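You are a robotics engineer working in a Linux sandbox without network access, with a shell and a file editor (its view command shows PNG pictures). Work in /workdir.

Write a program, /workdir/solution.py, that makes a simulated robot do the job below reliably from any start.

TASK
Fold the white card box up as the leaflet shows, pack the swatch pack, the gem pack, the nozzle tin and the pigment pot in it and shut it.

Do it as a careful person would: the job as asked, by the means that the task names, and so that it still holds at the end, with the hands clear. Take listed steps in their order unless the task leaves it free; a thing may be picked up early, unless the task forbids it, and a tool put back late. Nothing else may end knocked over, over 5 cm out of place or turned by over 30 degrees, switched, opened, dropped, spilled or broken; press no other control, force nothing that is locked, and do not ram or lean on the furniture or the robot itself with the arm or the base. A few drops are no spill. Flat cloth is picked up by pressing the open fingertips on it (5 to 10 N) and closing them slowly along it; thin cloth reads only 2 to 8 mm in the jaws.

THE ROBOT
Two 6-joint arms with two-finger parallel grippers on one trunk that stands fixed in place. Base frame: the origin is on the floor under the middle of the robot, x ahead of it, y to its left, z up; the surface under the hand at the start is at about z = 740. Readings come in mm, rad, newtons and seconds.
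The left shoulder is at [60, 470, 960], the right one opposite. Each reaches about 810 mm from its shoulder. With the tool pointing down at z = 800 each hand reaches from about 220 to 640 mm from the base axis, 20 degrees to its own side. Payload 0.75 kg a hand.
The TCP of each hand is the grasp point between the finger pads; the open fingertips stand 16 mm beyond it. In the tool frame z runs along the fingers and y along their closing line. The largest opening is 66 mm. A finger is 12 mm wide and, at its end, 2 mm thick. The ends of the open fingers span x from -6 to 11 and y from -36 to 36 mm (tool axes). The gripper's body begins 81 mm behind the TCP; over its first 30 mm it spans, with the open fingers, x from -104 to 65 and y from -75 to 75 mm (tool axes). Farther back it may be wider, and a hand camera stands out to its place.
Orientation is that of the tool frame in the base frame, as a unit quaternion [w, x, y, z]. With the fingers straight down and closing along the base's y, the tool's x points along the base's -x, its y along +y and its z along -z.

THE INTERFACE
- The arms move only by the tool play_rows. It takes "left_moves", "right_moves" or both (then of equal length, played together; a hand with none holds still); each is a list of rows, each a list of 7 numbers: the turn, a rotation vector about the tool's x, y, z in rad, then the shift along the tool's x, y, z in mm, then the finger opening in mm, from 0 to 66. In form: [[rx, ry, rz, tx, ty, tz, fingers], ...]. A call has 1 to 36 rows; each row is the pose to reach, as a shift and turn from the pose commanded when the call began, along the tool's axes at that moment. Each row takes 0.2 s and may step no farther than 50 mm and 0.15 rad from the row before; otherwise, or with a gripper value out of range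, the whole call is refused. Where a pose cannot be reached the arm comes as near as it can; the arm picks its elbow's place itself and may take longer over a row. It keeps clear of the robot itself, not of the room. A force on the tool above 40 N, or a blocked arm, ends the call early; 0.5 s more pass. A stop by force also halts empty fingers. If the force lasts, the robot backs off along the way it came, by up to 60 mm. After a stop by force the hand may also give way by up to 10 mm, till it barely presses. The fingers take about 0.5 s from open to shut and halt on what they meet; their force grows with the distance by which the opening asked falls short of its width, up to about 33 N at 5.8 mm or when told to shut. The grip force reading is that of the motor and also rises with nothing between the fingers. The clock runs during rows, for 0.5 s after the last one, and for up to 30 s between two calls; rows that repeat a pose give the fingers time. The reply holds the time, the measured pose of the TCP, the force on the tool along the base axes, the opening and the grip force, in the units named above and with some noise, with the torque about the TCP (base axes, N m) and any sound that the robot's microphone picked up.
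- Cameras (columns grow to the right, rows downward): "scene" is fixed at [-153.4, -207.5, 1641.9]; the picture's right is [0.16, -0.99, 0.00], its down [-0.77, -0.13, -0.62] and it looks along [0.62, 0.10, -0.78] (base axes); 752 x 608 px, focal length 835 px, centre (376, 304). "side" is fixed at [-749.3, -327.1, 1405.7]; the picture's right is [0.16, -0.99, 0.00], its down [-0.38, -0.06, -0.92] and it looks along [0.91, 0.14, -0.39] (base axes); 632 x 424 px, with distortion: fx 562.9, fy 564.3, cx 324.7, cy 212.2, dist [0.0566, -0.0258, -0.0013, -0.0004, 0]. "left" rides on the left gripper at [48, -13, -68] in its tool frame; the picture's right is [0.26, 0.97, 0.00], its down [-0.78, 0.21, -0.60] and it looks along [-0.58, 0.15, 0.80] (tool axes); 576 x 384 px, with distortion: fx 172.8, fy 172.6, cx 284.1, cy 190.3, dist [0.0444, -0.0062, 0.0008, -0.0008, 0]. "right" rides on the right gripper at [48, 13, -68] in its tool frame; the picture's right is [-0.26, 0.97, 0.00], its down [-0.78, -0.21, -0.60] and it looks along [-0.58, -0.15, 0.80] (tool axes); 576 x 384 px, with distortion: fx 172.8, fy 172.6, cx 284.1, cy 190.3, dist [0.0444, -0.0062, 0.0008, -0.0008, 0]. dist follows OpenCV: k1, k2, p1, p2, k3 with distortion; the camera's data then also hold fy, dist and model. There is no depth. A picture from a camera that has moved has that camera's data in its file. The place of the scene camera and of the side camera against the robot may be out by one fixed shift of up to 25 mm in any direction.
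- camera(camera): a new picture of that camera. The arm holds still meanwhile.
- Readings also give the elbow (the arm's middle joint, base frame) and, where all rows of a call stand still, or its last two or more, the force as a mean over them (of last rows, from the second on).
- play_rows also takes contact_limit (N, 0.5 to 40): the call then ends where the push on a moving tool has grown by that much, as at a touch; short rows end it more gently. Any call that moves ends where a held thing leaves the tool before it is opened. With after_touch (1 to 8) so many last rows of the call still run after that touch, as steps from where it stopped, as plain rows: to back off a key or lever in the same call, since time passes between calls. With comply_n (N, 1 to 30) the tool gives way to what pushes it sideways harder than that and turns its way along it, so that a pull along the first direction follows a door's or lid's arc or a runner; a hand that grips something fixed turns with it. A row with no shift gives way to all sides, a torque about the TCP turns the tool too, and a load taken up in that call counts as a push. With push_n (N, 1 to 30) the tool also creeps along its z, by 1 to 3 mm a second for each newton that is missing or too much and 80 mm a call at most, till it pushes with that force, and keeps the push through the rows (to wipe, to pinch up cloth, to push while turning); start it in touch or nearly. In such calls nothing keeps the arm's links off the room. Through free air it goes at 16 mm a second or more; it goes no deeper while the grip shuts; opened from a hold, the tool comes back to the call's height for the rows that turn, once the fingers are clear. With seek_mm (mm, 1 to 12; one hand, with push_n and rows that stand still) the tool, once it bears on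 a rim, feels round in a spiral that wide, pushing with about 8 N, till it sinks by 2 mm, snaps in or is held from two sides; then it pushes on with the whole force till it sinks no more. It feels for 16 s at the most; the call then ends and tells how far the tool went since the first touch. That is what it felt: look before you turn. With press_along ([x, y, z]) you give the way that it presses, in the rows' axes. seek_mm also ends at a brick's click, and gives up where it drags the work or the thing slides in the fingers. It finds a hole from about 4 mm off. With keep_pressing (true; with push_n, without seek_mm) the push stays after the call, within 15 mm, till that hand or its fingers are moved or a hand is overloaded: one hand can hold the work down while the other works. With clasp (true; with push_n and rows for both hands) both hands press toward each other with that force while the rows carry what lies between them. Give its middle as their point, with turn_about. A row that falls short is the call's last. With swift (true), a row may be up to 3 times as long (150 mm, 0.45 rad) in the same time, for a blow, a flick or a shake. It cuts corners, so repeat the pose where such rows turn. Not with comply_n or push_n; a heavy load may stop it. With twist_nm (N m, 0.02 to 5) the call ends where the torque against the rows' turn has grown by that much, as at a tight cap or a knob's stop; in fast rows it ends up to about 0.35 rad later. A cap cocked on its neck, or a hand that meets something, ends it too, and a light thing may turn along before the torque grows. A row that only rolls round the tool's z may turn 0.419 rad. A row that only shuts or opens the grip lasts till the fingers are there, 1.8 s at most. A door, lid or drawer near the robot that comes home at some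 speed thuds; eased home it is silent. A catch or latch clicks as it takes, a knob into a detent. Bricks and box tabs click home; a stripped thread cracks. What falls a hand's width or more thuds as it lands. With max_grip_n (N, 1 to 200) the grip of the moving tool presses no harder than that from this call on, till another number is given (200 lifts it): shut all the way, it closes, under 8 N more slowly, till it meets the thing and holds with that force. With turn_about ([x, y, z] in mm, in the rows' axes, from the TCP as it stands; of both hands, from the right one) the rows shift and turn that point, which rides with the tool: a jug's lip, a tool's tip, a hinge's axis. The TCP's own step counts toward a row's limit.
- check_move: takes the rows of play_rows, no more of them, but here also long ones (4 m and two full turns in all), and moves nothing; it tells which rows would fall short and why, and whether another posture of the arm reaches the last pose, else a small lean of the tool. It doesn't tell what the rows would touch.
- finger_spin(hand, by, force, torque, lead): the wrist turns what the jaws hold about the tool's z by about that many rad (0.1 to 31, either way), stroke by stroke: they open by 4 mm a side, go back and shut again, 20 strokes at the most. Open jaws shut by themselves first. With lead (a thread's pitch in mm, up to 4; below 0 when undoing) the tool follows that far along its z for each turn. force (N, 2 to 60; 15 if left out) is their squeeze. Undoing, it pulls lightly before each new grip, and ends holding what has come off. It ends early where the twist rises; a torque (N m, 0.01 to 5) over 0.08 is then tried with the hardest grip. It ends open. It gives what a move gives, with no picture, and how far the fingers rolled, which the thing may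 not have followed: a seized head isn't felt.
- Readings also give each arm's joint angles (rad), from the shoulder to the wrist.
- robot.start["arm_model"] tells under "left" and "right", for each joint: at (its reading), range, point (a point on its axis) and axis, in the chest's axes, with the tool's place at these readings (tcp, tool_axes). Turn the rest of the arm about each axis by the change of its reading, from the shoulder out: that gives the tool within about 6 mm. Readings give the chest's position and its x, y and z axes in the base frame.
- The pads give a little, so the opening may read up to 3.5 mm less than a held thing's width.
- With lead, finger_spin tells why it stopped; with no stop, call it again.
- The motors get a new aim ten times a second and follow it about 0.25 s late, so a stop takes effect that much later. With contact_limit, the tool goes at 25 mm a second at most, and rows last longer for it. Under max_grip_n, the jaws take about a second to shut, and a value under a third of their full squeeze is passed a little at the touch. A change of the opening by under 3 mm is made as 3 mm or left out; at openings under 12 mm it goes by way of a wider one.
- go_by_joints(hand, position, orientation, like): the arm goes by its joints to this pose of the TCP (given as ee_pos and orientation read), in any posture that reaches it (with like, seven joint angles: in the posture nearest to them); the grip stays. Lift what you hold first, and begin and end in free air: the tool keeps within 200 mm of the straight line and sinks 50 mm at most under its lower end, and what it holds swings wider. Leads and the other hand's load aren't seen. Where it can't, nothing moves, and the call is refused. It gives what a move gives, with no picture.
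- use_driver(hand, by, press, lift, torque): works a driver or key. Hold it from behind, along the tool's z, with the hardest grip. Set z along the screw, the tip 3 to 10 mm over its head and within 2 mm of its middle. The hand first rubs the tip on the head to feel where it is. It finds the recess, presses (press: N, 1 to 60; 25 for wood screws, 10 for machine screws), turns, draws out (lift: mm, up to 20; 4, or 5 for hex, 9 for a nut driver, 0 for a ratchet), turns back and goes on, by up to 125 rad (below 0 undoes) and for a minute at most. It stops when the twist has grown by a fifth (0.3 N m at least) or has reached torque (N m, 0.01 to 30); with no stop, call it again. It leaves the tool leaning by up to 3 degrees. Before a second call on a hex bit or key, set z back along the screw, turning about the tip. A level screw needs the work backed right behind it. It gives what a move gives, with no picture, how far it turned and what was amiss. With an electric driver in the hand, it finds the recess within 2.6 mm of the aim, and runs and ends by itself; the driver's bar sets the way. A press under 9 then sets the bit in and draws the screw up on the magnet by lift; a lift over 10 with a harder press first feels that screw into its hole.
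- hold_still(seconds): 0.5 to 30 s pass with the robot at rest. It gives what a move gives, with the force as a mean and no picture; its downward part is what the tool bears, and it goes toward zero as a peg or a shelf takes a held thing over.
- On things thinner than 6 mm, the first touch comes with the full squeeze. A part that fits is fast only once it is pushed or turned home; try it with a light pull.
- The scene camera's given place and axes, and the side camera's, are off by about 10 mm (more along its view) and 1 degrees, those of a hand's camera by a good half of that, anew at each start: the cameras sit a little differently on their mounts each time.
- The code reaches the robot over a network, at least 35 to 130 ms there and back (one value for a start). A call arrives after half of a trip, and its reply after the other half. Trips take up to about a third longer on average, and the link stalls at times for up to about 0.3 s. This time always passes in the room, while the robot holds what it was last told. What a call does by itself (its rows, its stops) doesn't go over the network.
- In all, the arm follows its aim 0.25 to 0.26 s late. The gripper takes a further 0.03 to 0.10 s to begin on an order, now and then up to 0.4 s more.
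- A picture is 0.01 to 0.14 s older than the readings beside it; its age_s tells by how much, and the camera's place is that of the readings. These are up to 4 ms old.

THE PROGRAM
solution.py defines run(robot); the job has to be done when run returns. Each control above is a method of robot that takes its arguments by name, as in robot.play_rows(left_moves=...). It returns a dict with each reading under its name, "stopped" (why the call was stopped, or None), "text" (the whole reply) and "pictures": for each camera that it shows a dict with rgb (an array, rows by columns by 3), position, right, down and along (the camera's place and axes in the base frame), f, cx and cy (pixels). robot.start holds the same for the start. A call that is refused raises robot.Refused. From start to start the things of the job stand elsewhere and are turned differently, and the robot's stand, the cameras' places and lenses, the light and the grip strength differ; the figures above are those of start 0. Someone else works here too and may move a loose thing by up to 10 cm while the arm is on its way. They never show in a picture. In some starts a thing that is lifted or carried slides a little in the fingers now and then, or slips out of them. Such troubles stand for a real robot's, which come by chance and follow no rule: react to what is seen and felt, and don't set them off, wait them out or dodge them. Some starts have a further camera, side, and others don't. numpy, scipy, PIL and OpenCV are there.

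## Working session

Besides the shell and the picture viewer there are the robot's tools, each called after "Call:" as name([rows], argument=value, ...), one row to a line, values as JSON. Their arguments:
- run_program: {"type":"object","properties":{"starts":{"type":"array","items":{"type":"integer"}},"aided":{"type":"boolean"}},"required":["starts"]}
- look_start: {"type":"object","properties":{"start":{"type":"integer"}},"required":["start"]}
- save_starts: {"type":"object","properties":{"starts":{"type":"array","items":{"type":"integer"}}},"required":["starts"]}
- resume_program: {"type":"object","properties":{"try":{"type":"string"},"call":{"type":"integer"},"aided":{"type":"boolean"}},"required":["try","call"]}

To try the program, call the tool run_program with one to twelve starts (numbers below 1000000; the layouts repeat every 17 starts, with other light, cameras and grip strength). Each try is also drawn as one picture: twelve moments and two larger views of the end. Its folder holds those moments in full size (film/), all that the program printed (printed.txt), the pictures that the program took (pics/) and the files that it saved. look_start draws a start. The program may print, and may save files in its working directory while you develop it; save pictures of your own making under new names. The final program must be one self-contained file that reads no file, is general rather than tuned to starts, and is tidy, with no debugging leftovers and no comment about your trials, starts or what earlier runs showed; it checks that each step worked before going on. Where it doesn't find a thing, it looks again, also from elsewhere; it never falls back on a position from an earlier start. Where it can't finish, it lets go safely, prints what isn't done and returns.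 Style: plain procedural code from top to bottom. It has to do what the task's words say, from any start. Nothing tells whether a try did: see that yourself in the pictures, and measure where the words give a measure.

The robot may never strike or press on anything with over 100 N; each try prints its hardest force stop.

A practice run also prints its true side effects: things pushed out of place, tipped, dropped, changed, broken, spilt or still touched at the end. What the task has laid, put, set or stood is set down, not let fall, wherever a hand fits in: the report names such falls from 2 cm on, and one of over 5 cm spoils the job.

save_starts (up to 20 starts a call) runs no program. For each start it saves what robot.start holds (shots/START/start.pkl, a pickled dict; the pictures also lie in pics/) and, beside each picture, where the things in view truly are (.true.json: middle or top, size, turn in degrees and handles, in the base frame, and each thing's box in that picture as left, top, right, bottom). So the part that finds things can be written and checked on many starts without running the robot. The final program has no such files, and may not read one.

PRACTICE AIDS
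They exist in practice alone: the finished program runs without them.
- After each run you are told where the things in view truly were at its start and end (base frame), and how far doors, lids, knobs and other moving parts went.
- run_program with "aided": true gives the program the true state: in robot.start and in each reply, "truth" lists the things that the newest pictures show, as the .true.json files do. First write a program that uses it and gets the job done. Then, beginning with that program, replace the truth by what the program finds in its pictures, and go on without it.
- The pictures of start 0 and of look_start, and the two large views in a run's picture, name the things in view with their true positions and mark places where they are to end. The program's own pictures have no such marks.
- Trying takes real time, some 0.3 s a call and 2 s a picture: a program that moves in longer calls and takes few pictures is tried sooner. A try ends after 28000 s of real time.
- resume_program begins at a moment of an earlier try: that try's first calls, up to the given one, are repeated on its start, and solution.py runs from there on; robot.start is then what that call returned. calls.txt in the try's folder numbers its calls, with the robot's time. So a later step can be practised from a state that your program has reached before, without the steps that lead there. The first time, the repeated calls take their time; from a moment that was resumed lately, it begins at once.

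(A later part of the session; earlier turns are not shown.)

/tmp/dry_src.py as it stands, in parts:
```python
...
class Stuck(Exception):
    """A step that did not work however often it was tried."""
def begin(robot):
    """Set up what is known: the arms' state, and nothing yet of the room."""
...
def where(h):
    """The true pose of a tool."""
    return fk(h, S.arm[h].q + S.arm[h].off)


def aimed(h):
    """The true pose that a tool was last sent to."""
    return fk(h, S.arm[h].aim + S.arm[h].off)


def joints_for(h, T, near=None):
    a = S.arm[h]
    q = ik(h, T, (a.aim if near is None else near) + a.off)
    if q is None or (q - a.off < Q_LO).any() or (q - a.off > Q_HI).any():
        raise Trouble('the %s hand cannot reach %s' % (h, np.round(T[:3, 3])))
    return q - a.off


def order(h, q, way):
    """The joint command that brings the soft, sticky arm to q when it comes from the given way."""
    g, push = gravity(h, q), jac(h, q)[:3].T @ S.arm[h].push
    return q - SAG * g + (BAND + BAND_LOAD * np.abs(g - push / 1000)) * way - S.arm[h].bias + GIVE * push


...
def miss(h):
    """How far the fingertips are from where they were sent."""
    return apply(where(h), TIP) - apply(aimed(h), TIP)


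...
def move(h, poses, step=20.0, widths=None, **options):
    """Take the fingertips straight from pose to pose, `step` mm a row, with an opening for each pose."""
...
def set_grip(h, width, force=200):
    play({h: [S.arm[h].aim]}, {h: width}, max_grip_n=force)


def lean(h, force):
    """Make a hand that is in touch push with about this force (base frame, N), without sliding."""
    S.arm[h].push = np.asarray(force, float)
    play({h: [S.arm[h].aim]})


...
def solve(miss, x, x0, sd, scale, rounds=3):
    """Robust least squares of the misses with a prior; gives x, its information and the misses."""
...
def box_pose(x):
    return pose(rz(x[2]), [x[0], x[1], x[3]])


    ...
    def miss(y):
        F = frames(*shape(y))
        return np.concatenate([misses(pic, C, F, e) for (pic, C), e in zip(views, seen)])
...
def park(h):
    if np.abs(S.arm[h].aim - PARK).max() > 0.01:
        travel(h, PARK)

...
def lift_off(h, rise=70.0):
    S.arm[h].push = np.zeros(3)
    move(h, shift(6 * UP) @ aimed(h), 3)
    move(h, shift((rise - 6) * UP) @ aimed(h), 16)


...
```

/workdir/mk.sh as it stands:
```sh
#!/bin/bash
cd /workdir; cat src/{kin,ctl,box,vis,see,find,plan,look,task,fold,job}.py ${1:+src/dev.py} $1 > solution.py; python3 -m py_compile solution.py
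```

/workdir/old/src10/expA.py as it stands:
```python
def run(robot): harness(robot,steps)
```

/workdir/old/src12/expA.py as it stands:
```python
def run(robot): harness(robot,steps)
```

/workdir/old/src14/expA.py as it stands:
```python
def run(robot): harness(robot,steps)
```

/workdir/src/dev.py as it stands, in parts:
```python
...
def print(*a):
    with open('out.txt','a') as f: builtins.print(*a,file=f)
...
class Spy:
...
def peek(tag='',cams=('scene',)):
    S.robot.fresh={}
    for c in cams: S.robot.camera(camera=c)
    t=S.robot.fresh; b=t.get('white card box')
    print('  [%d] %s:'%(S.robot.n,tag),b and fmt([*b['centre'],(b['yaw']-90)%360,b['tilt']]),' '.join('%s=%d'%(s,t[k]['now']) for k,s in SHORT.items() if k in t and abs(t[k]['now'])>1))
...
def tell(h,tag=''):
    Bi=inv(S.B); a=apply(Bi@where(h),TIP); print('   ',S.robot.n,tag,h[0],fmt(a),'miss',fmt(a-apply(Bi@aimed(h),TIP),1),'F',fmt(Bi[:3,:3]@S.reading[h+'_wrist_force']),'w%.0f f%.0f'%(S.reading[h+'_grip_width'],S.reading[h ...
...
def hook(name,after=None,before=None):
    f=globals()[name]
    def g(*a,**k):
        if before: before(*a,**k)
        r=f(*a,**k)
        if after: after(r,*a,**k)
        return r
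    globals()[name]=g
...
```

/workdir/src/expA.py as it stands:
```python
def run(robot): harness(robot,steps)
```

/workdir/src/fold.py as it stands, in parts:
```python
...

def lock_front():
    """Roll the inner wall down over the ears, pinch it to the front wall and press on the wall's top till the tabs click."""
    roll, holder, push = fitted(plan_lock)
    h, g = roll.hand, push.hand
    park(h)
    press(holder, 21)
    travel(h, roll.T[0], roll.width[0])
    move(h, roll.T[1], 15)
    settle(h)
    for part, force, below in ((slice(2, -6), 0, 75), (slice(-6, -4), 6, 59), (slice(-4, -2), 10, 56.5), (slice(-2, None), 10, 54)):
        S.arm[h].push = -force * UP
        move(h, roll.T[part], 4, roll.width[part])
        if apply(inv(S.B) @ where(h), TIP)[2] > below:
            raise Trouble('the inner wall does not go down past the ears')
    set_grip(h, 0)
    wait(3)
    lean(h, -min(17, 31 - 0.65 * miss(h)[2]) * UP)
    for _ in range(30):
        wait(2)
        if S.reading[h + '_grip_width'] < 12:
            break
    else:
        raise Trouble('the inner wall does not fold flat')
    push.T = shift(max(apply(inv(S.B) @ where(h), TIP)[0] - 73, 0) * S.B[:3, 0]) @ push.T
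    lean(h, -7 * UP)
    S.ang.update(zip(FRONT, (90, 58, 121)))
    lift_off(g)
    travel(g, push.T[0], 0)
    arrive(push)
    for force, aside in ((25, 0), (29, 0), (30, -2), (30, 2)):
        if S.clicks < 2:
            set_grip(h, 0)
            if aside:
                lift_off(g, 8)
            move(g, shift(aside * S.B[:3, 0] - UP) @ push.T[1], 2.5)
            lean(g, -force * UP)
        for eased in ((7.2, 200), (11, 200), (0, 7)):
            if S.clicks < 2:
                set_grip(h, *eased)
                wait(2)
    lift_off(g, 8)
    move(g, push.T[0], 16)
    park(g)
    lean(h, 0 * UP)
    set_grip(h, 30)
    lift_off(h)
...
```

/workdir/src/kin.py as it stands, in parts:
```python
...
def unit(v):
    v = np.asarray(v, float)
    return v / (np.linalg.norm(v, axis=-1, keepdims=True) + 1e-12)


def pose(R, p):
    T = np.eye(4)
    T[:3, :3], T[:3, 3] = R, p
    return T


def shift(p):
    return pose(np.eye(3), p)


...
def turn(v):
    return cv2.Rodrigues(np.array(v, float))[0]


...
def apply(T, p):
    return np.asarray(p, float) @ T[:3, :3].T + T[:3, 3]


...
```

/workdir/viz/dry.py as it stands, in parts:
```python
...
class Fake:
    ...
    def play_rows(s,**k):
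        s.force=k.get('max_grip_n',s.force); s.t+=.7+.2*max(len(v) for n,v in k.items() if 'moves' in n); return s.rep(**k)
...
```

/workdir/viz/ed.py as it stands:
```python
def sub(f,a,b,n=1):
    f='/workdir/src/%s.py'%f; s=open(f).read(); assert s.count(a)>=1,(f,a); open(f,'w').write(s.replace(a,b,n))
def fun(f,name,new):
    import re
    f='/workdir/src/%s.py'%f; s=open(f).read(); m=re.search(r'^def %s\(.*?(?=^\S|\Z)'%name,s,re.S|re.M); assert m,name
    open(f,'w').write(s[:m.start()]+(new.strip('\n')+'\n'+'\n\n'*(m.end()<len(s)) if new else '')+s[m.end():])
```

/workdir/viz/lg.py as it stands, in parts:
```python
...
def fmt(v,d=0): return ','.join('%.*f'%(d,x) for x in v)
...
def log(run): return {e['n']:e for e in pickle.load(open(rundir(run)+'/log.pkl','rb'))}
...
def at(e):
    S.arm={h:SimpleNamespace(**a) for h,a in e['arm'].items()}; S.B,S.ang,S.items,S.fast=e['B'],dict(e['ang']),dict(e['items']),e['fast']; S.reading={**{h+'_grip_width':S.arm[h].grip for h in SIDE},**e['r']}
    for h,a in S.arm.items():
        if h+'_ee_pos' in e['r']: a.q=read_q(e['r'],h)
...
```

Call:
resume_program(try="082_start112", call=579, aided=true)

```text
start 112: the program ran to its end; ended at 1207 s after 14 calls; force stops 0; side effects: kit box front is still touched; kit box roll is still touched; kit box inner is still touched; picture: runs/086_start112/film.png
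truly, at the start (base frame, mm): white card box middle [293.0, -180.0, 741.0], turned 111.0 degrees; swatch pack middle [448.0, 64.0, 750.0], turned -82.0 degrees; white card box inside top [291.0, -181.0, 743.0], turned 111.0 degrees; gem pack middle [567.0, 3.0, 750.0], turned 135.0 degrees; nozzle tin middle [646.0, -244.0, 750.0], turned -113.0 degrees; pigment pot middle [484.0, -5.0, 751.0], turned -135.0 degrees; box leaflet middle [488.0, -539.0, 873.0], turned -127.0 degrees; white card box right front ear middle [347.0, -37.0, 741.0], turned to -0.0 degrees (shut 90.0, open 0.0); white card box left front ear middle [429.0, -248.0, 741.0], turned to -0.0 degrees (shut 90.0, open 0.0); white card box left side middle [334.0, -285.0, 741.0], turned to -0.0 degrees (shut 90.0, open 0.0); white card box right side middle [251.0, -75.0, 741.0], turned to -0.0 degrees (shut 90.0, open 0.0); white card box wall top middle [417.0, -132.0, 741.0], turned to -0.0 degrees (shut 90.0, open 0.0); white card box front wall middle [389.0, -142.0, 741.0], turned to -0.0 degrees (shut 90.0, open 0.0); white card box inner wall middle [444.0, -121.0, 741.0], turned to -0.0 degrees (shut 90.0, open 0.0); white card box left back ear middle [238.0, -323.0, 741.0], turned to 0.0 degrees (shut 90.0, open 0.0); white card box right back ear middle [156.0, -112.0, 741.0], turned to 0.0 degrees (shut 90.0, open 0.0)
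truly, at the end (base frame, mm): white card box middle [415.0, -63.0, 752.0], turned 178.0 degrees; swatch pack middle [563.0, 230.0, 750.0], turned 66.0 degrees; white card box inside top [415.0, -65.0, 753.0], turned 178.0 degrees; gem pack middle [618.0, 156.0, 750.0], turned 152.0 degrees; nozzle tin middle [646.0, -244.0, 750.0], turned -113.0 degrees; pigment pot middle [376.0, -422.0, 751.0], turned 97.0 degrees; white card box front wall middle [421.0, 13.0, 779.0], turned to 89.9 degrees (shut 90.0, open 0.0); white card box inner wall middle [421.0, 7.0, 781.0], turned to 102.0 degrees (shut 90.0, open 0.0); white card box wall top middle [424.0, 10.0, 806.0], turned to 78.4 degrees (shut 90.0, open 0.0); white card box right side middle [331.0, -60.0, 787.0], turned to 88.8 degrees (shut 90.0, open 0.0); white card box left side middle [505.0, -66.0, 770.0], turned to 88.8 degrees (shut 90.0, open 0.0); white card box left back ear middle [473.0, -138.0, 772.0], turned to 90.8 degrees (shut 90.0, open 0.0); white card box right back ear middle [358.0, -135.0, 784.0], turned to 89.2 degrees (shut 90.0, open 0.0); white card box back wall middle [411.0, -166.0, 751.0], turned to 1.6 degrees (shut 90.0, open 0.0); white card box lid middle [408.0, -264.0, 754.0], turned to 0.6 degrees (shut 90.0, open 0.0); white card box left lid wing middle [510.0, -271.0, 744.0], turned to 1.2 degrees (shut 90.0, open 0.0)
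truly, parts that move: white card box right front ear turns from 90 (shut) to 0 (open) degrees: -0 at the start, -0 to 89.9 on the way, 89.6 at the end; white card box left front ear turns from 90 (shut) to 0 (open) degrees: -0 at the start, -0 to -0 on the way, -0 at the end; white card box left side turns from 90 (shut) to 0 (open) degrees: -0 at the start, -0 to 88.8 on the way, 88.8 at the end; white card box right side turns from 90 (shut) to 0 (open) degrees: -0 at the start, -0 to 88.8 on the way, 88.8 at the end; white card box wall top turns from 90 (shut) to 0 (open) degrees: -0 at the start, -0 to 80 on the way, 78.4 at the end; white card box front wall turns from 90 (shut) to 0 (open) degrees: -0 at the start, -0 to 90.4 on the way, 89.9 at the end; white card box inner wall turns from 90 (shut) to 0 (open) degrees: -0 at the start, -0 to 102 on the way, 102 at the end; white card box left back ear turns from 90 (shut) to 0 (open) degrees: 0 at the start, 0 to 90.8 on the way, 90.8 at the end
pinch None [[385.0, 35.0, 816.9], [0.3, 1.8, -4.9], 0.0, 11.5, [485.0, 39.3, 771.9], 8.3] [('white card box', [432.0, -35.0, 749.0], None), ('wall top', [446.0, 36.0, 803.0], 79.2), ('inner wall', [444.0, 34.0, 777.0], 101.3), ('right side', [348.0, -23.0, 781.0], 88.8)]
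back None [[382.3, 30.9, 818.2], [6.4, 8.7, -8.6], 0.0, 11.4, [481.8, 36.2, 772.0], 8.3] [('white card box', [429.0, -39.0, 750.0], None), ('wall top', [443.0, 33.0, 803.0], 79.1), ('inner wall', [441.0, 30.0, 778.0], 101.4), ('right side', [345.0, -27.0, 783.0], 88.8)]
back None [[379.3, 24.3, 823.7], [9.6, 10.4, -11.2], 0.0, 11.7, [476.9, 30.7, 773.0], 8.5] [('white card box', [424.0, -45.0, 753.0], None), ('wall top', [440.0, 27.0, 806.0], 79.1), ('inner wall', [437.0, 24.0, 781.0], 101.4), ('right side', [342.0, -34.0, 791.0], 88.8)]
back None [[375.4, 18.0, 826.5], [12.7, 14.1, -14.0], 0.0, 11.2, [472.6, 26.0, 774.0], 8.5] [('white card box', [420.0, -50.0, 754.0], None), ('wall top', [436.0, 21.0, 807.0], 79.1), ('inner wall', [432.0, 19.0, 782.0], 101.4), ('right side', [338.0, -41.0, 794.0], 88.8)]
back None [[370.4, 12.7, 826.8], [16.5, 16.7, -13.3], 0.0, 11.3, [467.8, 21.5, 774.0], 8.7] [('white card box', [416.0, -55.0, 755.0], None), ('wall top', [432.0, 16.0, 808.0], 79.1), ('inner wall', [427.0, 14.0, 782.0], 101.4), ('right side', [334.0, -47.0, 794.0], 88.8)]
back None [[365.5, 7.5, 825.9], [19.1, 20.8, -16.0], 0.0, 11.1, [464.0, 17.9, 774.0], 9.0] [('white card box', [414.0, -60.0, 754.0], None), ('wall top', [427.0, 12.0, 807.0], 79.1), ('inner wall', [423.0, 10.0, 782.0], 101.4), ('right side', [332.0, -53.0, 793.0], 88.8)]
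back stopped in row 3 (right hand): the arm was blocked; the commanded pose is now the measured one [[361.6, 2.2, 822.6], [-0.2, -0.4, 0.3], 0.0, 11.5, [462.5, 17.4, 773.9], 9.9] [('white card box', [415.0, -63.0, 752.0], None), ('wall top', [424.0, 10.0, 806.0], 78.4), ('inner wall', [421.0, 7.0, 781.0], 102.0), ('right side', [331.0, -60.0, 787.0], 88.8)]
```

```bash
cd /workdir; (cat <<'E'
import numpy as np
from scipy.spatial.transform import Rotation as Rot
def say(robot,tag,r):
    c=robot.camera(camera='scene')
    t={x['name'].replace('white card box ',''):x for x in c.get('truth') or []}
    w,x,y,z=r['right_orientation']; R=Rot.from_quat([x,y,z,w]).as_matrix(); tip=np.array(r['right_ee_pos'])+R@[3.6,0,16]
    print(tag,(r.get('stopped') or '')[:20],'tip-top',np.round(tip-t['wall top']['centre']),'F',r['right_wrist_force'],'boxz',t['white card box']['centre'][2],t['wall top']['now'])
def run(robot):
    say(robot,'pinch',robot.play_rows(left_moves=[[0,0,0,0,0,0,0]]*3,max_grip_n=200))
    say(robot,'back',robot.play_rows(right_moves=[[0,0,0,0,0,-k*4,0] for k in (1,2,3)]))
    for tag,v in (('x+',[.4,0,0,0,0,0]),('x-',[-.3,0,0,0,0,0]),('z+',[0,0,.5,0,0,0]),('z-',[0,0,-.5,0,0,0]),('y+',[0,.3,0,0,0,0]),('y-',[0,-.3,0,0,0,0]),('tx+',[0,0,0,30,0,0]),('tx-',[0,0,0,-30,0,0]),('ty+',[0,0,0,0,30,0]),('ty-',[0,0,0,0,-30,0])):
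        v=np.array(v,float)
        for s in (1,-1):
            r=robot.play_rows(right_moves=[list(s*v*k/6)+[0] for k in range(1,7)],turn_about=[3.6,0,16])
            if s>0: say(robot,tag,r)
E
) > solution.py
```

```text
(no output)
```

Call:
resume_program(try="082_start112", call=579, aided=true)

```text
start 112: the program ran to its end; ended at 1237 s after 34 calls; force stops 0; side effects: kit box front is still touched; kit box inner is still touched; picture: runs/087_start112/film.png
truly, at the start (base frame, mm): white card box middle [293.0, -180.0, 741.0], turned 111.0 degrees; swatch pack middle [448.0, 64.0, 750.0], turned -82.0 degrees; white card box inside top [291.0, -181.0, 743.0], turned 111.0 degrees; gem pack middle [567.0, 3.0, 750.0], turned 135.0 degrees; nozzle tin middle [646.0, -244.0, 750.0], turned -113.0 degrees; pigment pot middle [484.0, -5.0, 751.0], turned -135.0 degrees; box leaflet middle [488.0, -539.0, 873.0], turned -127.0 degrees; white card box right front ear middle [347.0, -37.0, 741.0], turned to -0.0 degrees (shut 90.0, open 0.0); white card box left front ear middle [429.0, -248.0, 741.0], turned to -0.0 degrees (shut 90.0, open 0.0); white card box left side middle [334.0, -285.0, 741.0], turned to -0.0 degrees (shut 90.0, open 0.0); white card box right side middle [251.0, -75.0, 741.0], turned to -0.0 degrees (shut 90.0, open 0.0); white card box wall top middle [417.0, -132.0, 741.0], turned to -0.0 degrees (shut 90.0, open 0.0); white card box front wall middle [389.0, -142.0, 741.0], turned to -0.0 degrees (shut 90.0, open 0.0); white card box inner wall middle [444.0, -121.0, 741.0], turned to -0.0 degrees (shut 90.0, open 0.0); white card box left back ear middle [238.0, -323.0, 741.0], turned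 to 0.0 degrees (shut 90.0, open 0.0); white card box right back ear middle [156.0, -112.0, 741.0], turned to 0.0 degrees (shut 90.0, open 0.0)
truly, at the end (base frame, mm): white card box middle [432.0, -34.0, 748.0], turned 171.0 degrees; swatch pack middle [563.0, 230.0, 750.0], turned 66.0 degrees; white card box inside top [432.0, -35.0, 750.0], turned 171.0 degrees; gem pack middle [618.0, 156.0, 750.0], turned 152.0 degrees; nozzle tin middle [646.0, -244.0, 750.0], turned -113.0 degrees; pigment pot middle [376.0, -422.0, 751.0], turned 97.0 degrees; white card box front wall middle [446.0, 41.0, 775.0], turned to 90.0 degrees (shut 90.0, open 0.0); white card box inner wall middle [446.0, 35.0, 776.0], turned to 101.2 degrees (shut 90.0, open 0.0); white card box wall top middle [448.0, 38.0, 802.0], turned to 79.2 degrees (shut 90.0, open 0.0); white card box right front ear middle [389.0, 48.0, 780.0], turned to 89.6 degrees (shut 90.0, open 0.0); white card box right side middle [348.0, -20.0, 781.0], turned to 88.8 degrees (shut 90.0, open 0.0); white card box left side middle [520.0, -48.0, 768.0], turned to 88.8 degrees (shut 90.0, open 0.0); white card box left back ear middle [479.0, -115.0, 771.0], turned to 90.8 degrees (shut 90.0, open 0.0); white card box right back ear middle [365.0, -97.0, 780.0], turned to 89.2 degrees (shut 90.0, open 0.0); white card box back wall middle [415.0, -136.0, 749.0], turned to 0.9 degrees (shut 90.0, open 0.0); white card box lid middle [399.0, -232.0, 751.0], turned to 0.5 degrees (shut 90.0, open 0.0)
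truly, parts that move: white card box right front ear turns from 90 (shut) to 0 (open) degrees: -0 at the start, -0 to 89.7 on the way, 89.6 at the end; white card box left front ear turns from 90 (shut) to 0 (open) degrees: -0 at the start, -0 to -0 on the way, -0 at the end; white card box left side turns from 90 (shut) to 0 (open) degrees: -0 at the start, -0 to 88.8 on the way, 88.8 at the end; white card box right side turns from 90 (shut) to 0 (open) degrees: -0 at the start, -0 to 88.8 on the way, 88.8 at the end; white card box wall top turns from 90 (shut) to 0 (open) degrees: -0 at the start, -0 to 80 on the way, 79.2 at the end; white card box front wall turns from 90 (shut) to 0 (open) degrees: -0 at the start, -0 to 90.1 on the way, 90 at the end; white card box inner wall turns from 90 (shut) to 0 (open) degrees: -0 at the start, -0 to 101.4 on the way, 101.2 at the end; white card box left back ear turns from 90 (shut) to 0 (open) degrees: 0 at the start, 0 to 90.8 on the way, 90.8 at the end
pinch  tip-top [-51.   0.   1.] F [0.3, 1.8, -4.9] boxz 749.0 79.2
back  tip-top [-50.  -1.   3.] F [6.4, 8.7, -8.6] boxz 750.0 79.1
x+  tip-top [-56.   4.  23.] F [0.4, 3.7, -0.6] boxz 754.0 79.2
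x-  tip-top [-64.  -0.  23.] F [-5.1, -8.0, -2.6] boxz 753.0 79.2
z+  tip-top [-61.  -4.  11.] F [0.7, 3.9, -2.6] boxz 753.0 79.2
z-  tip-top [-60.  -3.  14.] F [2.7, 3.1, -2.3] boxz 752.0 79.2
y+  tip-top [-59.  -1.  31.] F [-2.3, -8.4, 1.1] boxz 752.0 79.2
y-  tip-top [-61.  -0.  15.] F [2.6, 5.3, -2.8] boxz 752.0 79.2
tx+  tip-top [-47. -27.  14.] F [2.1, 5.1, -2.3] boxz 752.0 79.2
tx-  tip-top [-71.  24.  33.] F [-1.6, -6.4, 1.6] boxz 752.0 79.2
ty+  tip-top [-72.  -6.   6.] F [2.0, 4.2, 0.8] boxz 749.0 79.2
ty-  tip-top [-42.   2.  32.] F [-0.7, -1.1, -3.5] boxz 748.0 79.2
```

```bash
cd /workdir; python3 - <<'E'
exec(open('viz/ed.py').read())
sub('src/fold.py',"""    lift_off(g, 8)
    move(g, push.T[0], 16)
    park(g)
    lean(h, 0 * UP)
""","""    set_grip(h, 0)
    draw_back(push)
    park(g)
    lean(h, 0 * UP)
""")
sub('src/fold.py','''def lock_front():
''','''def draw_back(push):
    """Take the fingertips off the top of the wall that the other hand holds; if they stick in its seam, rock them free."""
    g, near = push.hand, push.T[1] @ shift(TIP - 20 * UP)
    away = unit(np.cross(UP, apply(near, 0 * UP) - apply(where(OTHER[g]), TIP))) @ near[:3, :3]
    lift_off(g, 8)
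    for rock in (0.35 * away, 0.4 * UP, -0.4 * UP, None):
        move(g, push.T[0], 16)
        if np.linalg.norm(miss(g)) < 15:
            return
        if rock is not None:
            move(g, [near @ shift(-TIP), near @ pose(turn(rock), 0 * UP) @ shift(-TIP)], 4)
    raise Stuck('a fingertip is caught in the front wall')


def lock_front():
''')
E
cat > /tmp/m.py <<'E'
import sys
exec(open('/workdir/viz/lg.py').read().split("if __name__")[0])
import glob
for d in sorted(glob.glob('/workdir/runs/07[58]_*')):
    run=d.split('/')[-1]; L=log(run); out=[]
    ns=sorted(L)
    for n,m in zip(ns,ns[1:]):
        e=L[n]
        if e['by'][-3:]==['lock_front','move','play'] and 'park' in L[m]['by'] and 'lock_front' in L[m]['by']:
            at(e); g=max(SIDE,key=lambda h:where(h)[2,3]); out.append(fmt(miss(g),1)+' |%.1f|'%np.linalg.norm(miss(g)))
    print(run,out)
E
python3 /tmp/m.py
```

```text
075_start12 []
075_start35 []
075_start36 []
075_start37 []
075_start38 []
075_start40 []
075_start41 []
075_start42 []
075_start43 []
078_start44 ['-0.3,2.1,2.6 |3.3|']
078_start45 []
078_start46 ['1.1,-0.0,1.3 |1.7|']
078_start47 ['-0.4,0.1,2.7 |2.8|']
078_start48 ['0.7,-0.6,2.8 |3.0|']
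078_start49 ['0.4,2.4,0.8 |2.5|']
078_start50 ['-0.8,0.6,-0.1 |1.0|']
078_start52 ['0.1,-0.9,0.8 |1.2|']
078_start53 ['-0.5,0.5,0.9 |1.1|']
078_start54 ['0.4,0.6,0.2 |0.8|']
078_start55 ['-0.8,0.9,-0.5 |1.3|']
078_start56 ['-1.7,-0.3,-0.6 |1.9|']Traceback (most recent call last):
  File "<stdin>", line 2, in <module>
  File "<string>", line 2, in sub
FileNotFoundError: [Errno 2] No such file or directory: '/workdir/src/src/fold.py.py'
```

```bash
cd /workdir; python3 - <<'E'
exec(open('viz/ed.py').read())
sub('fold',"""    lift_off(g, 8)
    move(g, push.T[0], 16)
    park(g)
    lean(h, 0 * UP)
""","""    set_grip(h, 0)
    draw_back(push)
    park(g)
    lean(h, 0 * UP)
""")
sub('fold','''def lock_front():
''','''def draw_back(push):
    """Take the fingertips off the top of the wall that the other hand holds; if they stick in its seam, rock them free."""
    g, near = push.hand, push.T[1] @ shift(-20 * UP)
    outward = unit(np.cross(UP, apply(near, TIP) - apply(where(OTHER[g]), TIP))) @ near[:3, :3]
    lift_off(g, 8)
    for rock in (0 * UP, 0.4 * outward, 0.5 * UP, -0.5 * UP):
        if rock.any():
            move(g, [near, near @ pose(turn(rock), TIP - turn(rock) @ TIP)], 4)
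        move(g, push.T[0], 16)
        if np.linalg.norm(miss(g)) < 10:
            return
    raise Stuck('a fingertip is caught in the front wall')


def lock_front():
''')
E
cat > src/expB.py <<'E'
def run(robot):
    begin(Spy(robot)); t=S.robot.truth
    S.B=box_pose([432,-36,np.radians(81),740])
    S.arm['right'].grip=0.0; S.arm['left'].grip=11.0
    T1=shift(-7*UP)@where('right')
    push=SimpleNamespace(hand='right',T=np.array([T1@shift(-40*UP),T1]))
    def aft(r,h,*a,**k): tell(h,'mv'); peek()
    hook('move',aft)
    global lift_off
    real=lift_off; lift_off=lambda *a: None
    set_grip('left',0)
    try: draw_back(push)
    except Exception as e: print('FAIL',repr(e))
    lift_off=real
    builtins.print(open('out.txt').read())
E
./mk.sh src/expB.py
```

```text
(no output)
```

Call:
resume_program(try="082_start112", call=579, aided=true)

```text
start 112: the program ran to its end; ended at 1215 s after 15 calls; force stops 0; side effects: kit box front is still touched; kit box inner is still touched; picture: runs/088_start112/film.png
truly, at the start (base frame, mm): white card box middle [293.0, -180.0, 741.0], turned 111.0 degrees; swatch pack middle [448.0, 64.0, 750.0], turned -82.0 degrees; white card box inside top [291.0, -181.0, 743.0], turned 111.0 degrees; gem pack middle [567.0, 3.0, 750.0], turned 135.0 degrees; nozzle tin middle [646.0, -244.0, 750.0], turned -113.0 degrees; pigment pot middle [484.0, -5.0, 751.0], turned -135.0 degrees; box leaflet middle [488.0, -539.0, 873.0], turned -127.0 degrees; white card box right front ear middle [347.0, -37.0, 741.0], turned to -0.0 degrees (shut 90.0, open 0.0); white card box left front ear middle [429.0, -248.0, 741.0], turned to -0.0 degrees (shut 90.0, open 0.0); white card box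 left side middle [334.0, -285.0, 741.0], turned to -0.0 degrees (shut 90.0, open 0.0); white card box right side middle [251.0, -75.0, 741.0], turned to -0.0 degrees (shut 90.0, open 0.0); white card box wall top middle [417.0, -132.0, 741.0], turned to -0.0 degrees (shut 90.0, open 0.0); white card box front wall middle [389.0, -142.0, 741.0], turned to -0.0 degrees (shut 90.0, open 0.0); white card box inner wall middle [444.0, -121.0, 741.0], turned to -0.0 degrees (shut 90.0, open 0.0); white card box left back ear middle [238.0, -323.0, 741.0], turned to 0.0 degrees (shut 90.0, open 0.0); white card box right back ear middle [156.0, -112.0, 741.0], turned to 0.0 degrees (shut 90.0, open 0.0)
truly, at the end (base frame, mm): white card box middle [433.0, -41.0, 777.0], turned 171.0 degrees; swatch pack middle [563.0, 230.0, 750.0], turned 66.0 degrees; white card box inside top [433.0, -42.0, 778.0], turned 171.0 degrees; gem pack middle [618.0, 156.0, 750.0], turned 152.0 degrees; nozzle tin middle [646.0, -244.0, 750.0], turned -113.0 degrees; pigment pot middle [376.0, -422.0, 751.0], turned 97.0 degrees; white card box front wall middle [450.0, 34.0, 802.0], turned to 89.7 degrees (shut 90.0, open 0.0); white card box inner wall middle [450.0, 28.0, 804.0], turned to 103.5 degrees (shut 90.0, open 0.0); white card box wall top middle [455.0, 31.0, 829.0], turned to 76.9 degrees (shut 90.0, open 0.0); white card box right front ear middle [394.0, 40.0, 814.0], turned to 89.6 degrees (shut 90.0, open 0.0); white card box left side middle [523.0, -55.0, 786.0], turned to 88.8 degrees (shut 90.0, open 0.0); white card box right side middle [354.0, -28.0, 820.0], turned to 88.8 degrees (shut 90.0, open 0.0); white card box left back ear middle [483.0, -122.0, 793.0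], turned to 90.8 degrees (shut 90.0, open 0.0); white card box right back ear middle [371.0, -105.0, 815.0], turned to 89.2 degrees (shut 90.0, open 0.0); white card box back wall middle [417.0, -143.0, 777.0], turned to -2.0 degrees (shut 90.0, open 0.0); white card box lid middle [402.0, -239.0, 773.0], turned to -0.8 degrees (shut 90.0, open 0.0)
truly, parts that move: white card box right front ear turns from 90 (shut) to 0 (open) degrees: -0 at the start, -0 to 89.7 on the way, 89.6 at the end; white card box left front ear turns from 90 (shut) to 0 (open) degrees: -0 at the start, -0 to -0 on the way, -0 at the end; white card box left side turns from 90 (shut) to 0 (open) degrees: -0 at the start, -0 to 88.8 on the way, 88.8 at the end; white card box right side turns from 90 (shut) to 0 (open) degrees: -0 at the start, -0 to 88.8 on the way, 88.8 at the end; white card box wall top turns from 90 (shut) to 0 (open) degrees: -0 at the start, -0 to 80 on the way, 76.9 at the end; white card box front wall turns from 90 (shut) to 0 (open) degrees: -0 at the start, -0 to 90.1 on the way, 89.7 at the end; white card box inner wall turns from 90 (shut) to 0 (open) degrees: -0 at the start, -0 to 103.5 on the way, 103.5 at the end; white card box left back ear turns from 90 (shut) to 0 (open) degrees: 0 at the start, 0 to 90.8 on the way, 90.8 at the end
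    2 mv r 48,53,80 miss -3.4,-14.4,-8.2 F 19,-13,-14 w0 f12
  [3] : 418,-51,760,81,9 S+=88 S-=88 F+=89 B+=89 B-=90 fw=90 top=79 in=101 bw=1
    4 mv r 54,48,85 miss -4.4,-9.7,12.3 F 3,-6,-10 w0 f11
  [5] : 424,-47,767,79,2 S+=88 S-=88 F+=89 B+=89 B-=90 fw=89 top=79 in=101 bw=-1
    6 mv r 46,51,92 miss -5.2,-16.2,3.9 F 5,-11,-12 w0 f11
  [7] : 422,-53,772,82,8 S+=88 S-=88 F+=89 B+=89 B-=90 fw=89 top=79 in=101 bw=-1
    8 mv r 59,40,99 miss 0.1,-16.9,26.9 F -5,-5,-3 w0 f12
  [9] : 425,-45,777,79,11 S+=88 S-=88 F+=89 B+=89 B-=90 fw=89 top=79 in=101 bw=-1
    10 mv r 47,48,98 miss -3.7,-19.6,10.3 F 12,-13,-12 w0 f11
  [11] : 421,-53,776,82,12 S+=88 S-=88 F+=89 B+=89 B-=90 fw=89 top=78 in=101 bw=-1
    12 mv r 67,53,108 miss 8.1,-3.8,35.1 F 7,-2,-2 w0 f10
  [13] : 433,-41,777,81,11 S+=88 S-=88 F+=89 B+=89 B-=90 fw=89 top=76 in=103 bw=-2
    14 mv r 59,64,122 miss 7.4,-3.0,33.4 F 7,-1,-1 w0 f9
  [15] : 433,-41,777,81,11 S+=88 S-=88 F+=89 B+=89 B-=90 fw=89 top=76 in=103 bw=-2
FAIL Stuck('a fingertip is caught in the front wall')
```

```bash
cd /workdir; python3 - <<'E'
s=open('src/expB.py').read()
s=s.replace("    T1=","    S.arm['left'].push=-7*UP\n    for h,a in S.arm.items(): a.cmd=fk(h,order(h,a.q,a.way))\n    T1=")
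open('src/expB.py','w').write(s)
E
./mk.sh src/expB.py
```

```text
(no output)
```

Call:
resume_program(try="082_start112", call=579, aided=true)

```text
start 112: the program ran to its end; ended at 1215 s after 15 calls; force stops 0; side effects: kit box front is still touched; kit box inner is still touched; picture: runs/089_start112/film.png
truly, at the start (base frame, mm): white card box middle [293.0, -180.0, 741.0], turned 111.0 degrees; swatch pack middle [448.0, 64.0, 750.0], turned -82.0 degrees; white card box inside top [291.0, -181.0, 743.0], turned 111.0 degrees; gem pack middle [567.0, 3.0, 750.0], turned 135.0 degrees; nozzle tin middle [646.0, -244.0, 750.0], turned -113.0 degrees; pigment pot middle [484.0, -5.0, 751.0], turned -135.0 degrees; box leaflet middle [488.0, -539.0, 873.0], turned -127.0 degrees; white card box right front ear middle [347.0, -37.0, 741.0], turned to -0.0 degrees (shut 90.0, open 0.0); white card box left front ear middle [429.0, -248.0, 741.0], turned to -0.0 degrees (shut 90.0, open 0.0); white card box left side middle [334.0, -285.0, 741.0], turned to -0.0 degrees (shut 90.0, open 0.0); white card box right side middle [251.0, -75.0, 741.0], turned to -0.0 degrees (shut 90.0, open 0.0); white card box wall top middle [417.0, -132.0, 741.0], turned to -0.0 degrees (shut 90.0, open 0.0); white card box front wall middle [389.0, -142.0, 741.0], turned to -0.0 degrees (shut 90.0, open 0.0); white card box inner wall middle [444.0, -121.0, 741.0], turned to -0.0 degrees (shut 90.0, open 0.0); white card box left back ear middle [238.0, -323.0, 741.0], turned to 0.0 degrees (shut 90.0, open 0.0); white card box right back ear middle [156.0, -112.0, 741.0], turned to 0.0 degrees (shut 90.0, open 0.0)
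truly, at the end (base frame, mm): white card box middle [430.0, -36.0, 757.0], turned 171.0 degrees; swatch pack middle [563.0, 230.0, 750.0], turned 66.0 degrees; white card box inside top [430.0, -38.0, 759.0], turned 171.0 degrees; gem pack middle [618.0, 156.0, 750.0], turned 152.0 degrees; nozzle tin middle [646.0, -244.0, 750.0], turned -113.0 degrees; pigment pot middle [376.0, -422.0, 751.0], turned 97.0 degrees; white card box front wall middle [446.0, 39.0, 783.0], turned to 90.0 degrees (shut 90.0, open 0.0); white card box inner wall middle [445.0, 33.0, 785.0], turned to 106.3 degrees (shut 90.0, open 0.0); white card box wall top middle [450.0, 35.0, 810.0], turned to 74.0 degrees (shut 90.0, open 0.0); white card box right front ear middle [389.0, 44.0, 794.0], turned to 89.6 degrees (shut 90.0, open 0.0); white card box right side middle [350.0, -24.0, 799.0], turned to 88.8 degrees (shut 90.0, open 0.0); white card box left side middle [519.0, -50.0, 768.0], turned to 88.8 degrees (shut 90.0, open 0.0); white card box left back ear middle [480.0, -117.0, 774.0], turned to 90.8 degrees (shut 90.0, open 0.0); white card box right back ear middle [367.0, -101.0, 794.0], turned to 89.2 degrees (shut 90.0, open 0.0); white card box back wall middle [415.0, -138.0, 759.0], turned to 1.8 degrees (shut 90.0, open 0.0); white card box right lid wing middle [301.0, -224.0, 782.0], turned to 0.1 degrees (shut 90.0, open 0.0)
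truly, parts that move: white card box right front ear turns from 90 (shut) to 0 (open) degrees: -0 at the start, -0 to 89.9 on the way, 89.6 at the end; white card box left front ear turns from 90 (shut) to 0 (open) degrees: -0 at the start, -0 to -0 on the way, -0 at the end; white card box left side turns from 90 (shut) to 0 (open) degrees: -0 at the start, -0 to 88.8 on the way, 88.8 at the end; white card box right side turns from 90 (shut) to 0 (open) degrees: -0 at the start, -0 to 88.8 on the way, 88.8 at the end; white card box wall top turns from 90 (shut) to 0 (open) degrees: -0 at the start, -0 to 80 on the way, 74 at the end; white card box front wall turns from 90 (shut) to 0 (open) degrees: -0 at the start, -0 to 90.4 on the way, 90 at the end; white card box inner wall turns from 90 (shut) to 0 (open) degrees: -0 at the start, -0 to 106.3 on the way, 106.3 at the end; white card box left back ear turns from 90 (shut) to 0 (open) degrees: 0 at the start, 0 to 90.8 on the way, 90.8 at the end
    2 mv r 45,56,73 miss -6.4,-11.4,-15.6 F 17,-13,-14 w0 f12
  [3] : 418,-52,754,84,8 S+=88 S-=88 F+=89 B+=89 B-=90 fw=90 top=79 in=101 bw=2
    4 mv r 52,53,69 miss -6.7,-4.7,-3.7 F 5,-6,-9 w0 f11
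  [5] : 421,-46,750,81,3 S+=88 S-=88 F+=89 B+=89 B-=90 fw=89 top=79 in=101
    6 mv r 43,55,78 miss -8.2,-11.9,-10.0 F 9,-9,-14 w0 f11
  [7] : 418,-53,757,84,10 S+=88 S-=88 F+=89 B+=89 B-=90 fw=90 top=78 in=102 bw=3
    8 mv r 57,46,83 miss -1.7,-11.4,10.2 F -3,-4,-1 w0 f12
  [9] : 421,-44,759,81,12 S+=88 S-=88 F+=89 B+=89 B-=90 fw=90 top=78 in=102 bw=3
    10 mv r 44,53,81 miss -6.7,-14.0,-6.9 F 13,-12,-14 w0 f11
  [11] : 418,-52,759,84,12 S+=88 S-=88 F+=89 B+=89 B-=90 fw=90 top=78 in=102 bw=3
    12 mv r 60,55,86 miss 1.0,-2.3,13.4 F 5,-2,-3 w0 f10
  [13] : 430,-37,758,82,10 S+=88 S-=88 F+=89 B+=89 B-=90 fw=90 top=74 in=106 bw=1
    14 mv r 54,66,102 miss 2.9,-1.4,14.2 F 7,-1,-1 w0 f9
  [15] : 430,-36,757,81,10 S+=88 S-=88 F+=89 B+=89 B-=90 fw=90 top=74 in=106 bw=1
FAIL Stuck('a fingertip is caught in the front wall')
```

```bash
cd /workdir; python3 - <<'E'
exec(open('viz/ed.py').read())
fun('fold','draw_back','''def draw_back(push):
    """Take the fingertips off the top of the wall that the other hand holds; if they stick in its seam, rock them free."""
    g, near = push.hand, push.T[1] @ shift(-15 * UP)
    outward = unit(np.cross(UP, apply(near, TIP) - apply(where(OTHER[g]), TIP))) @ near[:3, :3]
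    rocks = [turn(v) for v in (0.45 * outward, -0.5 * UP, 0.5 * UP, [0, 0.35, 0], [0, -0.35, 0])] * 2
    lift_off(g, 8)
    move(g, push.T[0], 16)
    while np.linalg.norm(miss(g)) > 10:
        if not rocks:
            raise Stuck('a fingertip is caught in the front wall')
        R = rocks.pop(0)
        move(g, [near, near @ pose(R, TIP - R @ TIP)], 4)
        move(g, push.T[0], 8)
''')
s=open('src/expB.py').read()
s=s.replace("    for h,a in S.arm.items(): a.cmd=fk(h,order(h,a.q,a.way))\n","    a=S.arm['right']; a.way=np.sign(np.linalg.solve(jac('right',a.q),[0,0,1,0,0,0])); a.aim=joints_for('right',shift(5*UP)@where('right'))\n    for h,a in S.arm.items(): a.cmd=fk(h,order(h,a.aim,a.way))\n").replace("shift(-7*UP)@where('right')","shift(-7*UP)@aimed('right')")
open('src/expB.py','w').write(s)
E
./mk.sh src/expB.py
```

```text
(no output)
```

Call:
resume_program(try="082_start112", call=579, aided=true)

```text
start 112: the program ran to its end; ended at 1216 s after 15 calls; force stops 0; side effects: kit box front is still touched; kit box inner is still touched; picture: runs/090_start112/film.png
truly, at the start (base frame, mm): white card box middle [293.0, -180.0, 741.0], turned 111.0 degrees; swatch pack middle [448.0, 64.0, 750.0], turned -82.0 degrees; white card box inside top [291.0, -181.0, 743.0], turned 111.0 degrees; gem pack middle [567.0, 3.0, 750.0], turned 135.0 degrees; nozzle tin middle [646.0, -244.0, 750.0], turned -113.0 degrees; pigment pot middle [484.0, -5.0, 751.0], turned -135.0 degrees; box leaflet middle [488.0, -539.0, 873.0], turned -127.0 degrees; white card box right front ear middle [347.0, -37.0, 741.0], turned to -0.0 degrees (shut 90.0, open 0.0); white card box left front ear middle [429.0, -248.0, 741.0], turned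 to -0.0 degrees (shut 90.0, open 0.0); white card box left side middle [334.0, -285.0, 741.0], turned to -0.0 degrees (shut 90.0, open 0.0); white card box right side middle [251.0, -75.0, 741.0], turned to -0.0 degrees (shut 90.0, open 0.0); white card box wall top middle [417.0, -132.0, 741.0], turned to -0.0 degrees (shut 90.0, open 0.0); white card box front wall middle [389.0, -142.0, 741.0], turned to -0.0 degrees (shut 90.0, open 0.0); white card box inner wall middle [444.0, -121.0, 741.0], turned to -0.0 degrees (shut 90.0, open 0.0); white card box left back ear middle [238.0, -323.0, 741.0], turned to 0.0 degrees (shut 90.0, open 0.0); white card box right back ear middle [156.0, -112.0, 741.0], turned to 0.0 degrees (shut 90.0, open 0.0)
truly, at the end (base frame, mm): white card box middle [430.0, -36.0, 749.0], turned 171.0 degrees; swatch pack middle [563.0, 230.0, 750.0], turned 66.0 degrees; white card box inside top [430.0, -37.0, 750.0], turned 171.0 degrees; gem pack middle [618.0, 156.0, 750.0], turned 152.0 degrees; nozzle tin middle [646.0, -244.0, 750.0], turned -113.0 degrees; pigment pot middle [376.0, -422.0, 751.0], turned 97.0 degrees; white card box front wall middle [444.0, 40.0, 776.0], turned to 90.0 degrees (shut 90.0, open 0.0); white card box inner wall middle [443.0, 33.0, 778.0], turned to 109.0 degrees (shut 90.0, open 0.0); white card box wall top middle [445.0, 36.0, 803.0], turned to 71.2 degrees (shut 90.0, open 0.0); white card box right side middle [346.0, -23.0, 782.0], turned to 88.8 degrees (shut 90.0, open 0.0); white card box left side middle [518.0, -49.0, 768.0], turned to 88.8 degrees (shut 90.0, open 0.0); white card box right back ear middle [364.0, -100.0, 780.0], turned to 89.2 degrees (shut 90.0, open 0.0); white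 card box left back ear middle [478.0, -117.0, 771.0], turned to 90.8 degrees (shut 90.0, open 0.0); white card box back wall middle [414.0, -138.0, 749.0], turned to 1.1 degrees (shut 90.0, open 0.0); white card box right lid wing middle [298.0, -222.0, 759.0], turned to 0.4 degrees (shut 90.0, open 0.0); white card box lid middle [399.0, -235.0, 751.0], turned to 0.6 degrees (shut 90.0, open 0.0)
truly, parts that move: white card box right front ear turns from 90 (shut) to 0 (open) degrees: -0 at the start, -0 to 89.9 on the way, 89.6 at the end; white card box left front ear turns from 90 (shut) to 0 (open) degrees: -0 at the start, -0 to -0 on the way, -0 at the end; white card box left side turns from 90 (shut) to 0 (open) degrees: -0 at the start, -0 to 88.8 on the way, 88.8 at the end; white card box right side turns from 90 (shut) to 0 (open) degrees: -0 at the start, -0 to 88.8 on the way, 88.8 at the end; white card box wall top turns from 90 (shut) to 0 (open) degrees: -0 at the start, -0 to 80 on the way, 71.2 at the end; white card box front wall turns from 90 (shut) to 0 (open) degrees: -0 at the start, -0 to 90.4 on the way, 90 at the end; white card box inner wall turns from 90 (shut) to 0 (open) degrees: -0 at the start, -0 to 109 on the way, 109 at the end; white card box left back ear turns from 90 (shut) to 0 (open) degrees: 0 at the start, 0 to 90.8 on the way, 90.8 at the end
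    2 mv r 43,57,71 miss -8.2,-10.6,-22.4 F 14,-11,-13 w0 f12
  [3] : 419,-53,752,85,7 S+=88 S-=88 F+=89 B+=89 B-=90 fw=90 top=79 in=101 bw=2
    4 mv r 54,53,58 miss -6.1,-1.6,-15.3 F 7,-3,-4 w0 f11
  [5] : 426,-44,745,82,2 S+=88 S-=88 F+=89 B+=89 B-=90 fw=90 top=78 in=102
    6 mv r 41,58,71 miss -10.0,-9.5,-22.4 F 7,-7,-13 w0 f11
  [7] : 420,-54,752,86,7 S+=88 S-=88 F+=89 B+=89 B-=90 fw=90 top=78 in=102 bw=1
    8 mv r 56,49,68 miss -4.3,-5.6,-5.8 F 7,-3,-3 w0 f10
  [9] : 433,-42,751,85,6 S+=88 S-=88 F+=89 B+=89 B-=90 fw=90 top=71 in=108
    10 mv r 42,58,71 miss -8.7,-9.5,-22.3 F 12,-10,-13 w0 f11
  [11] : 420,-53,752,86,7 S+=88 S-=88 F+=89 B+=89 B-=90 fw=90 top=71 in=108 bw=1
    12 mv r 58,50,69 miss -2.6,-4.8,-5.1 F -1,-0,1 w0 f10
  [13] : 430,-36,749,81,5 S+=88 S-=88 F+=89 B+=89 B-=90 fw=90 top=71 in=109
    14 mv r 49,66,87 miss -2.6,-1.8,-6.6 F 6,-1,-1 w0 f9
  [15] : 430,-36,749,81,5 S+=88 S-=88 F+=89 B+=89 B-=90 fw=90 top=71 in=109
```

```bash
cd /workdir
./mk.sh src/expA.py
```

```text
(no output)
```

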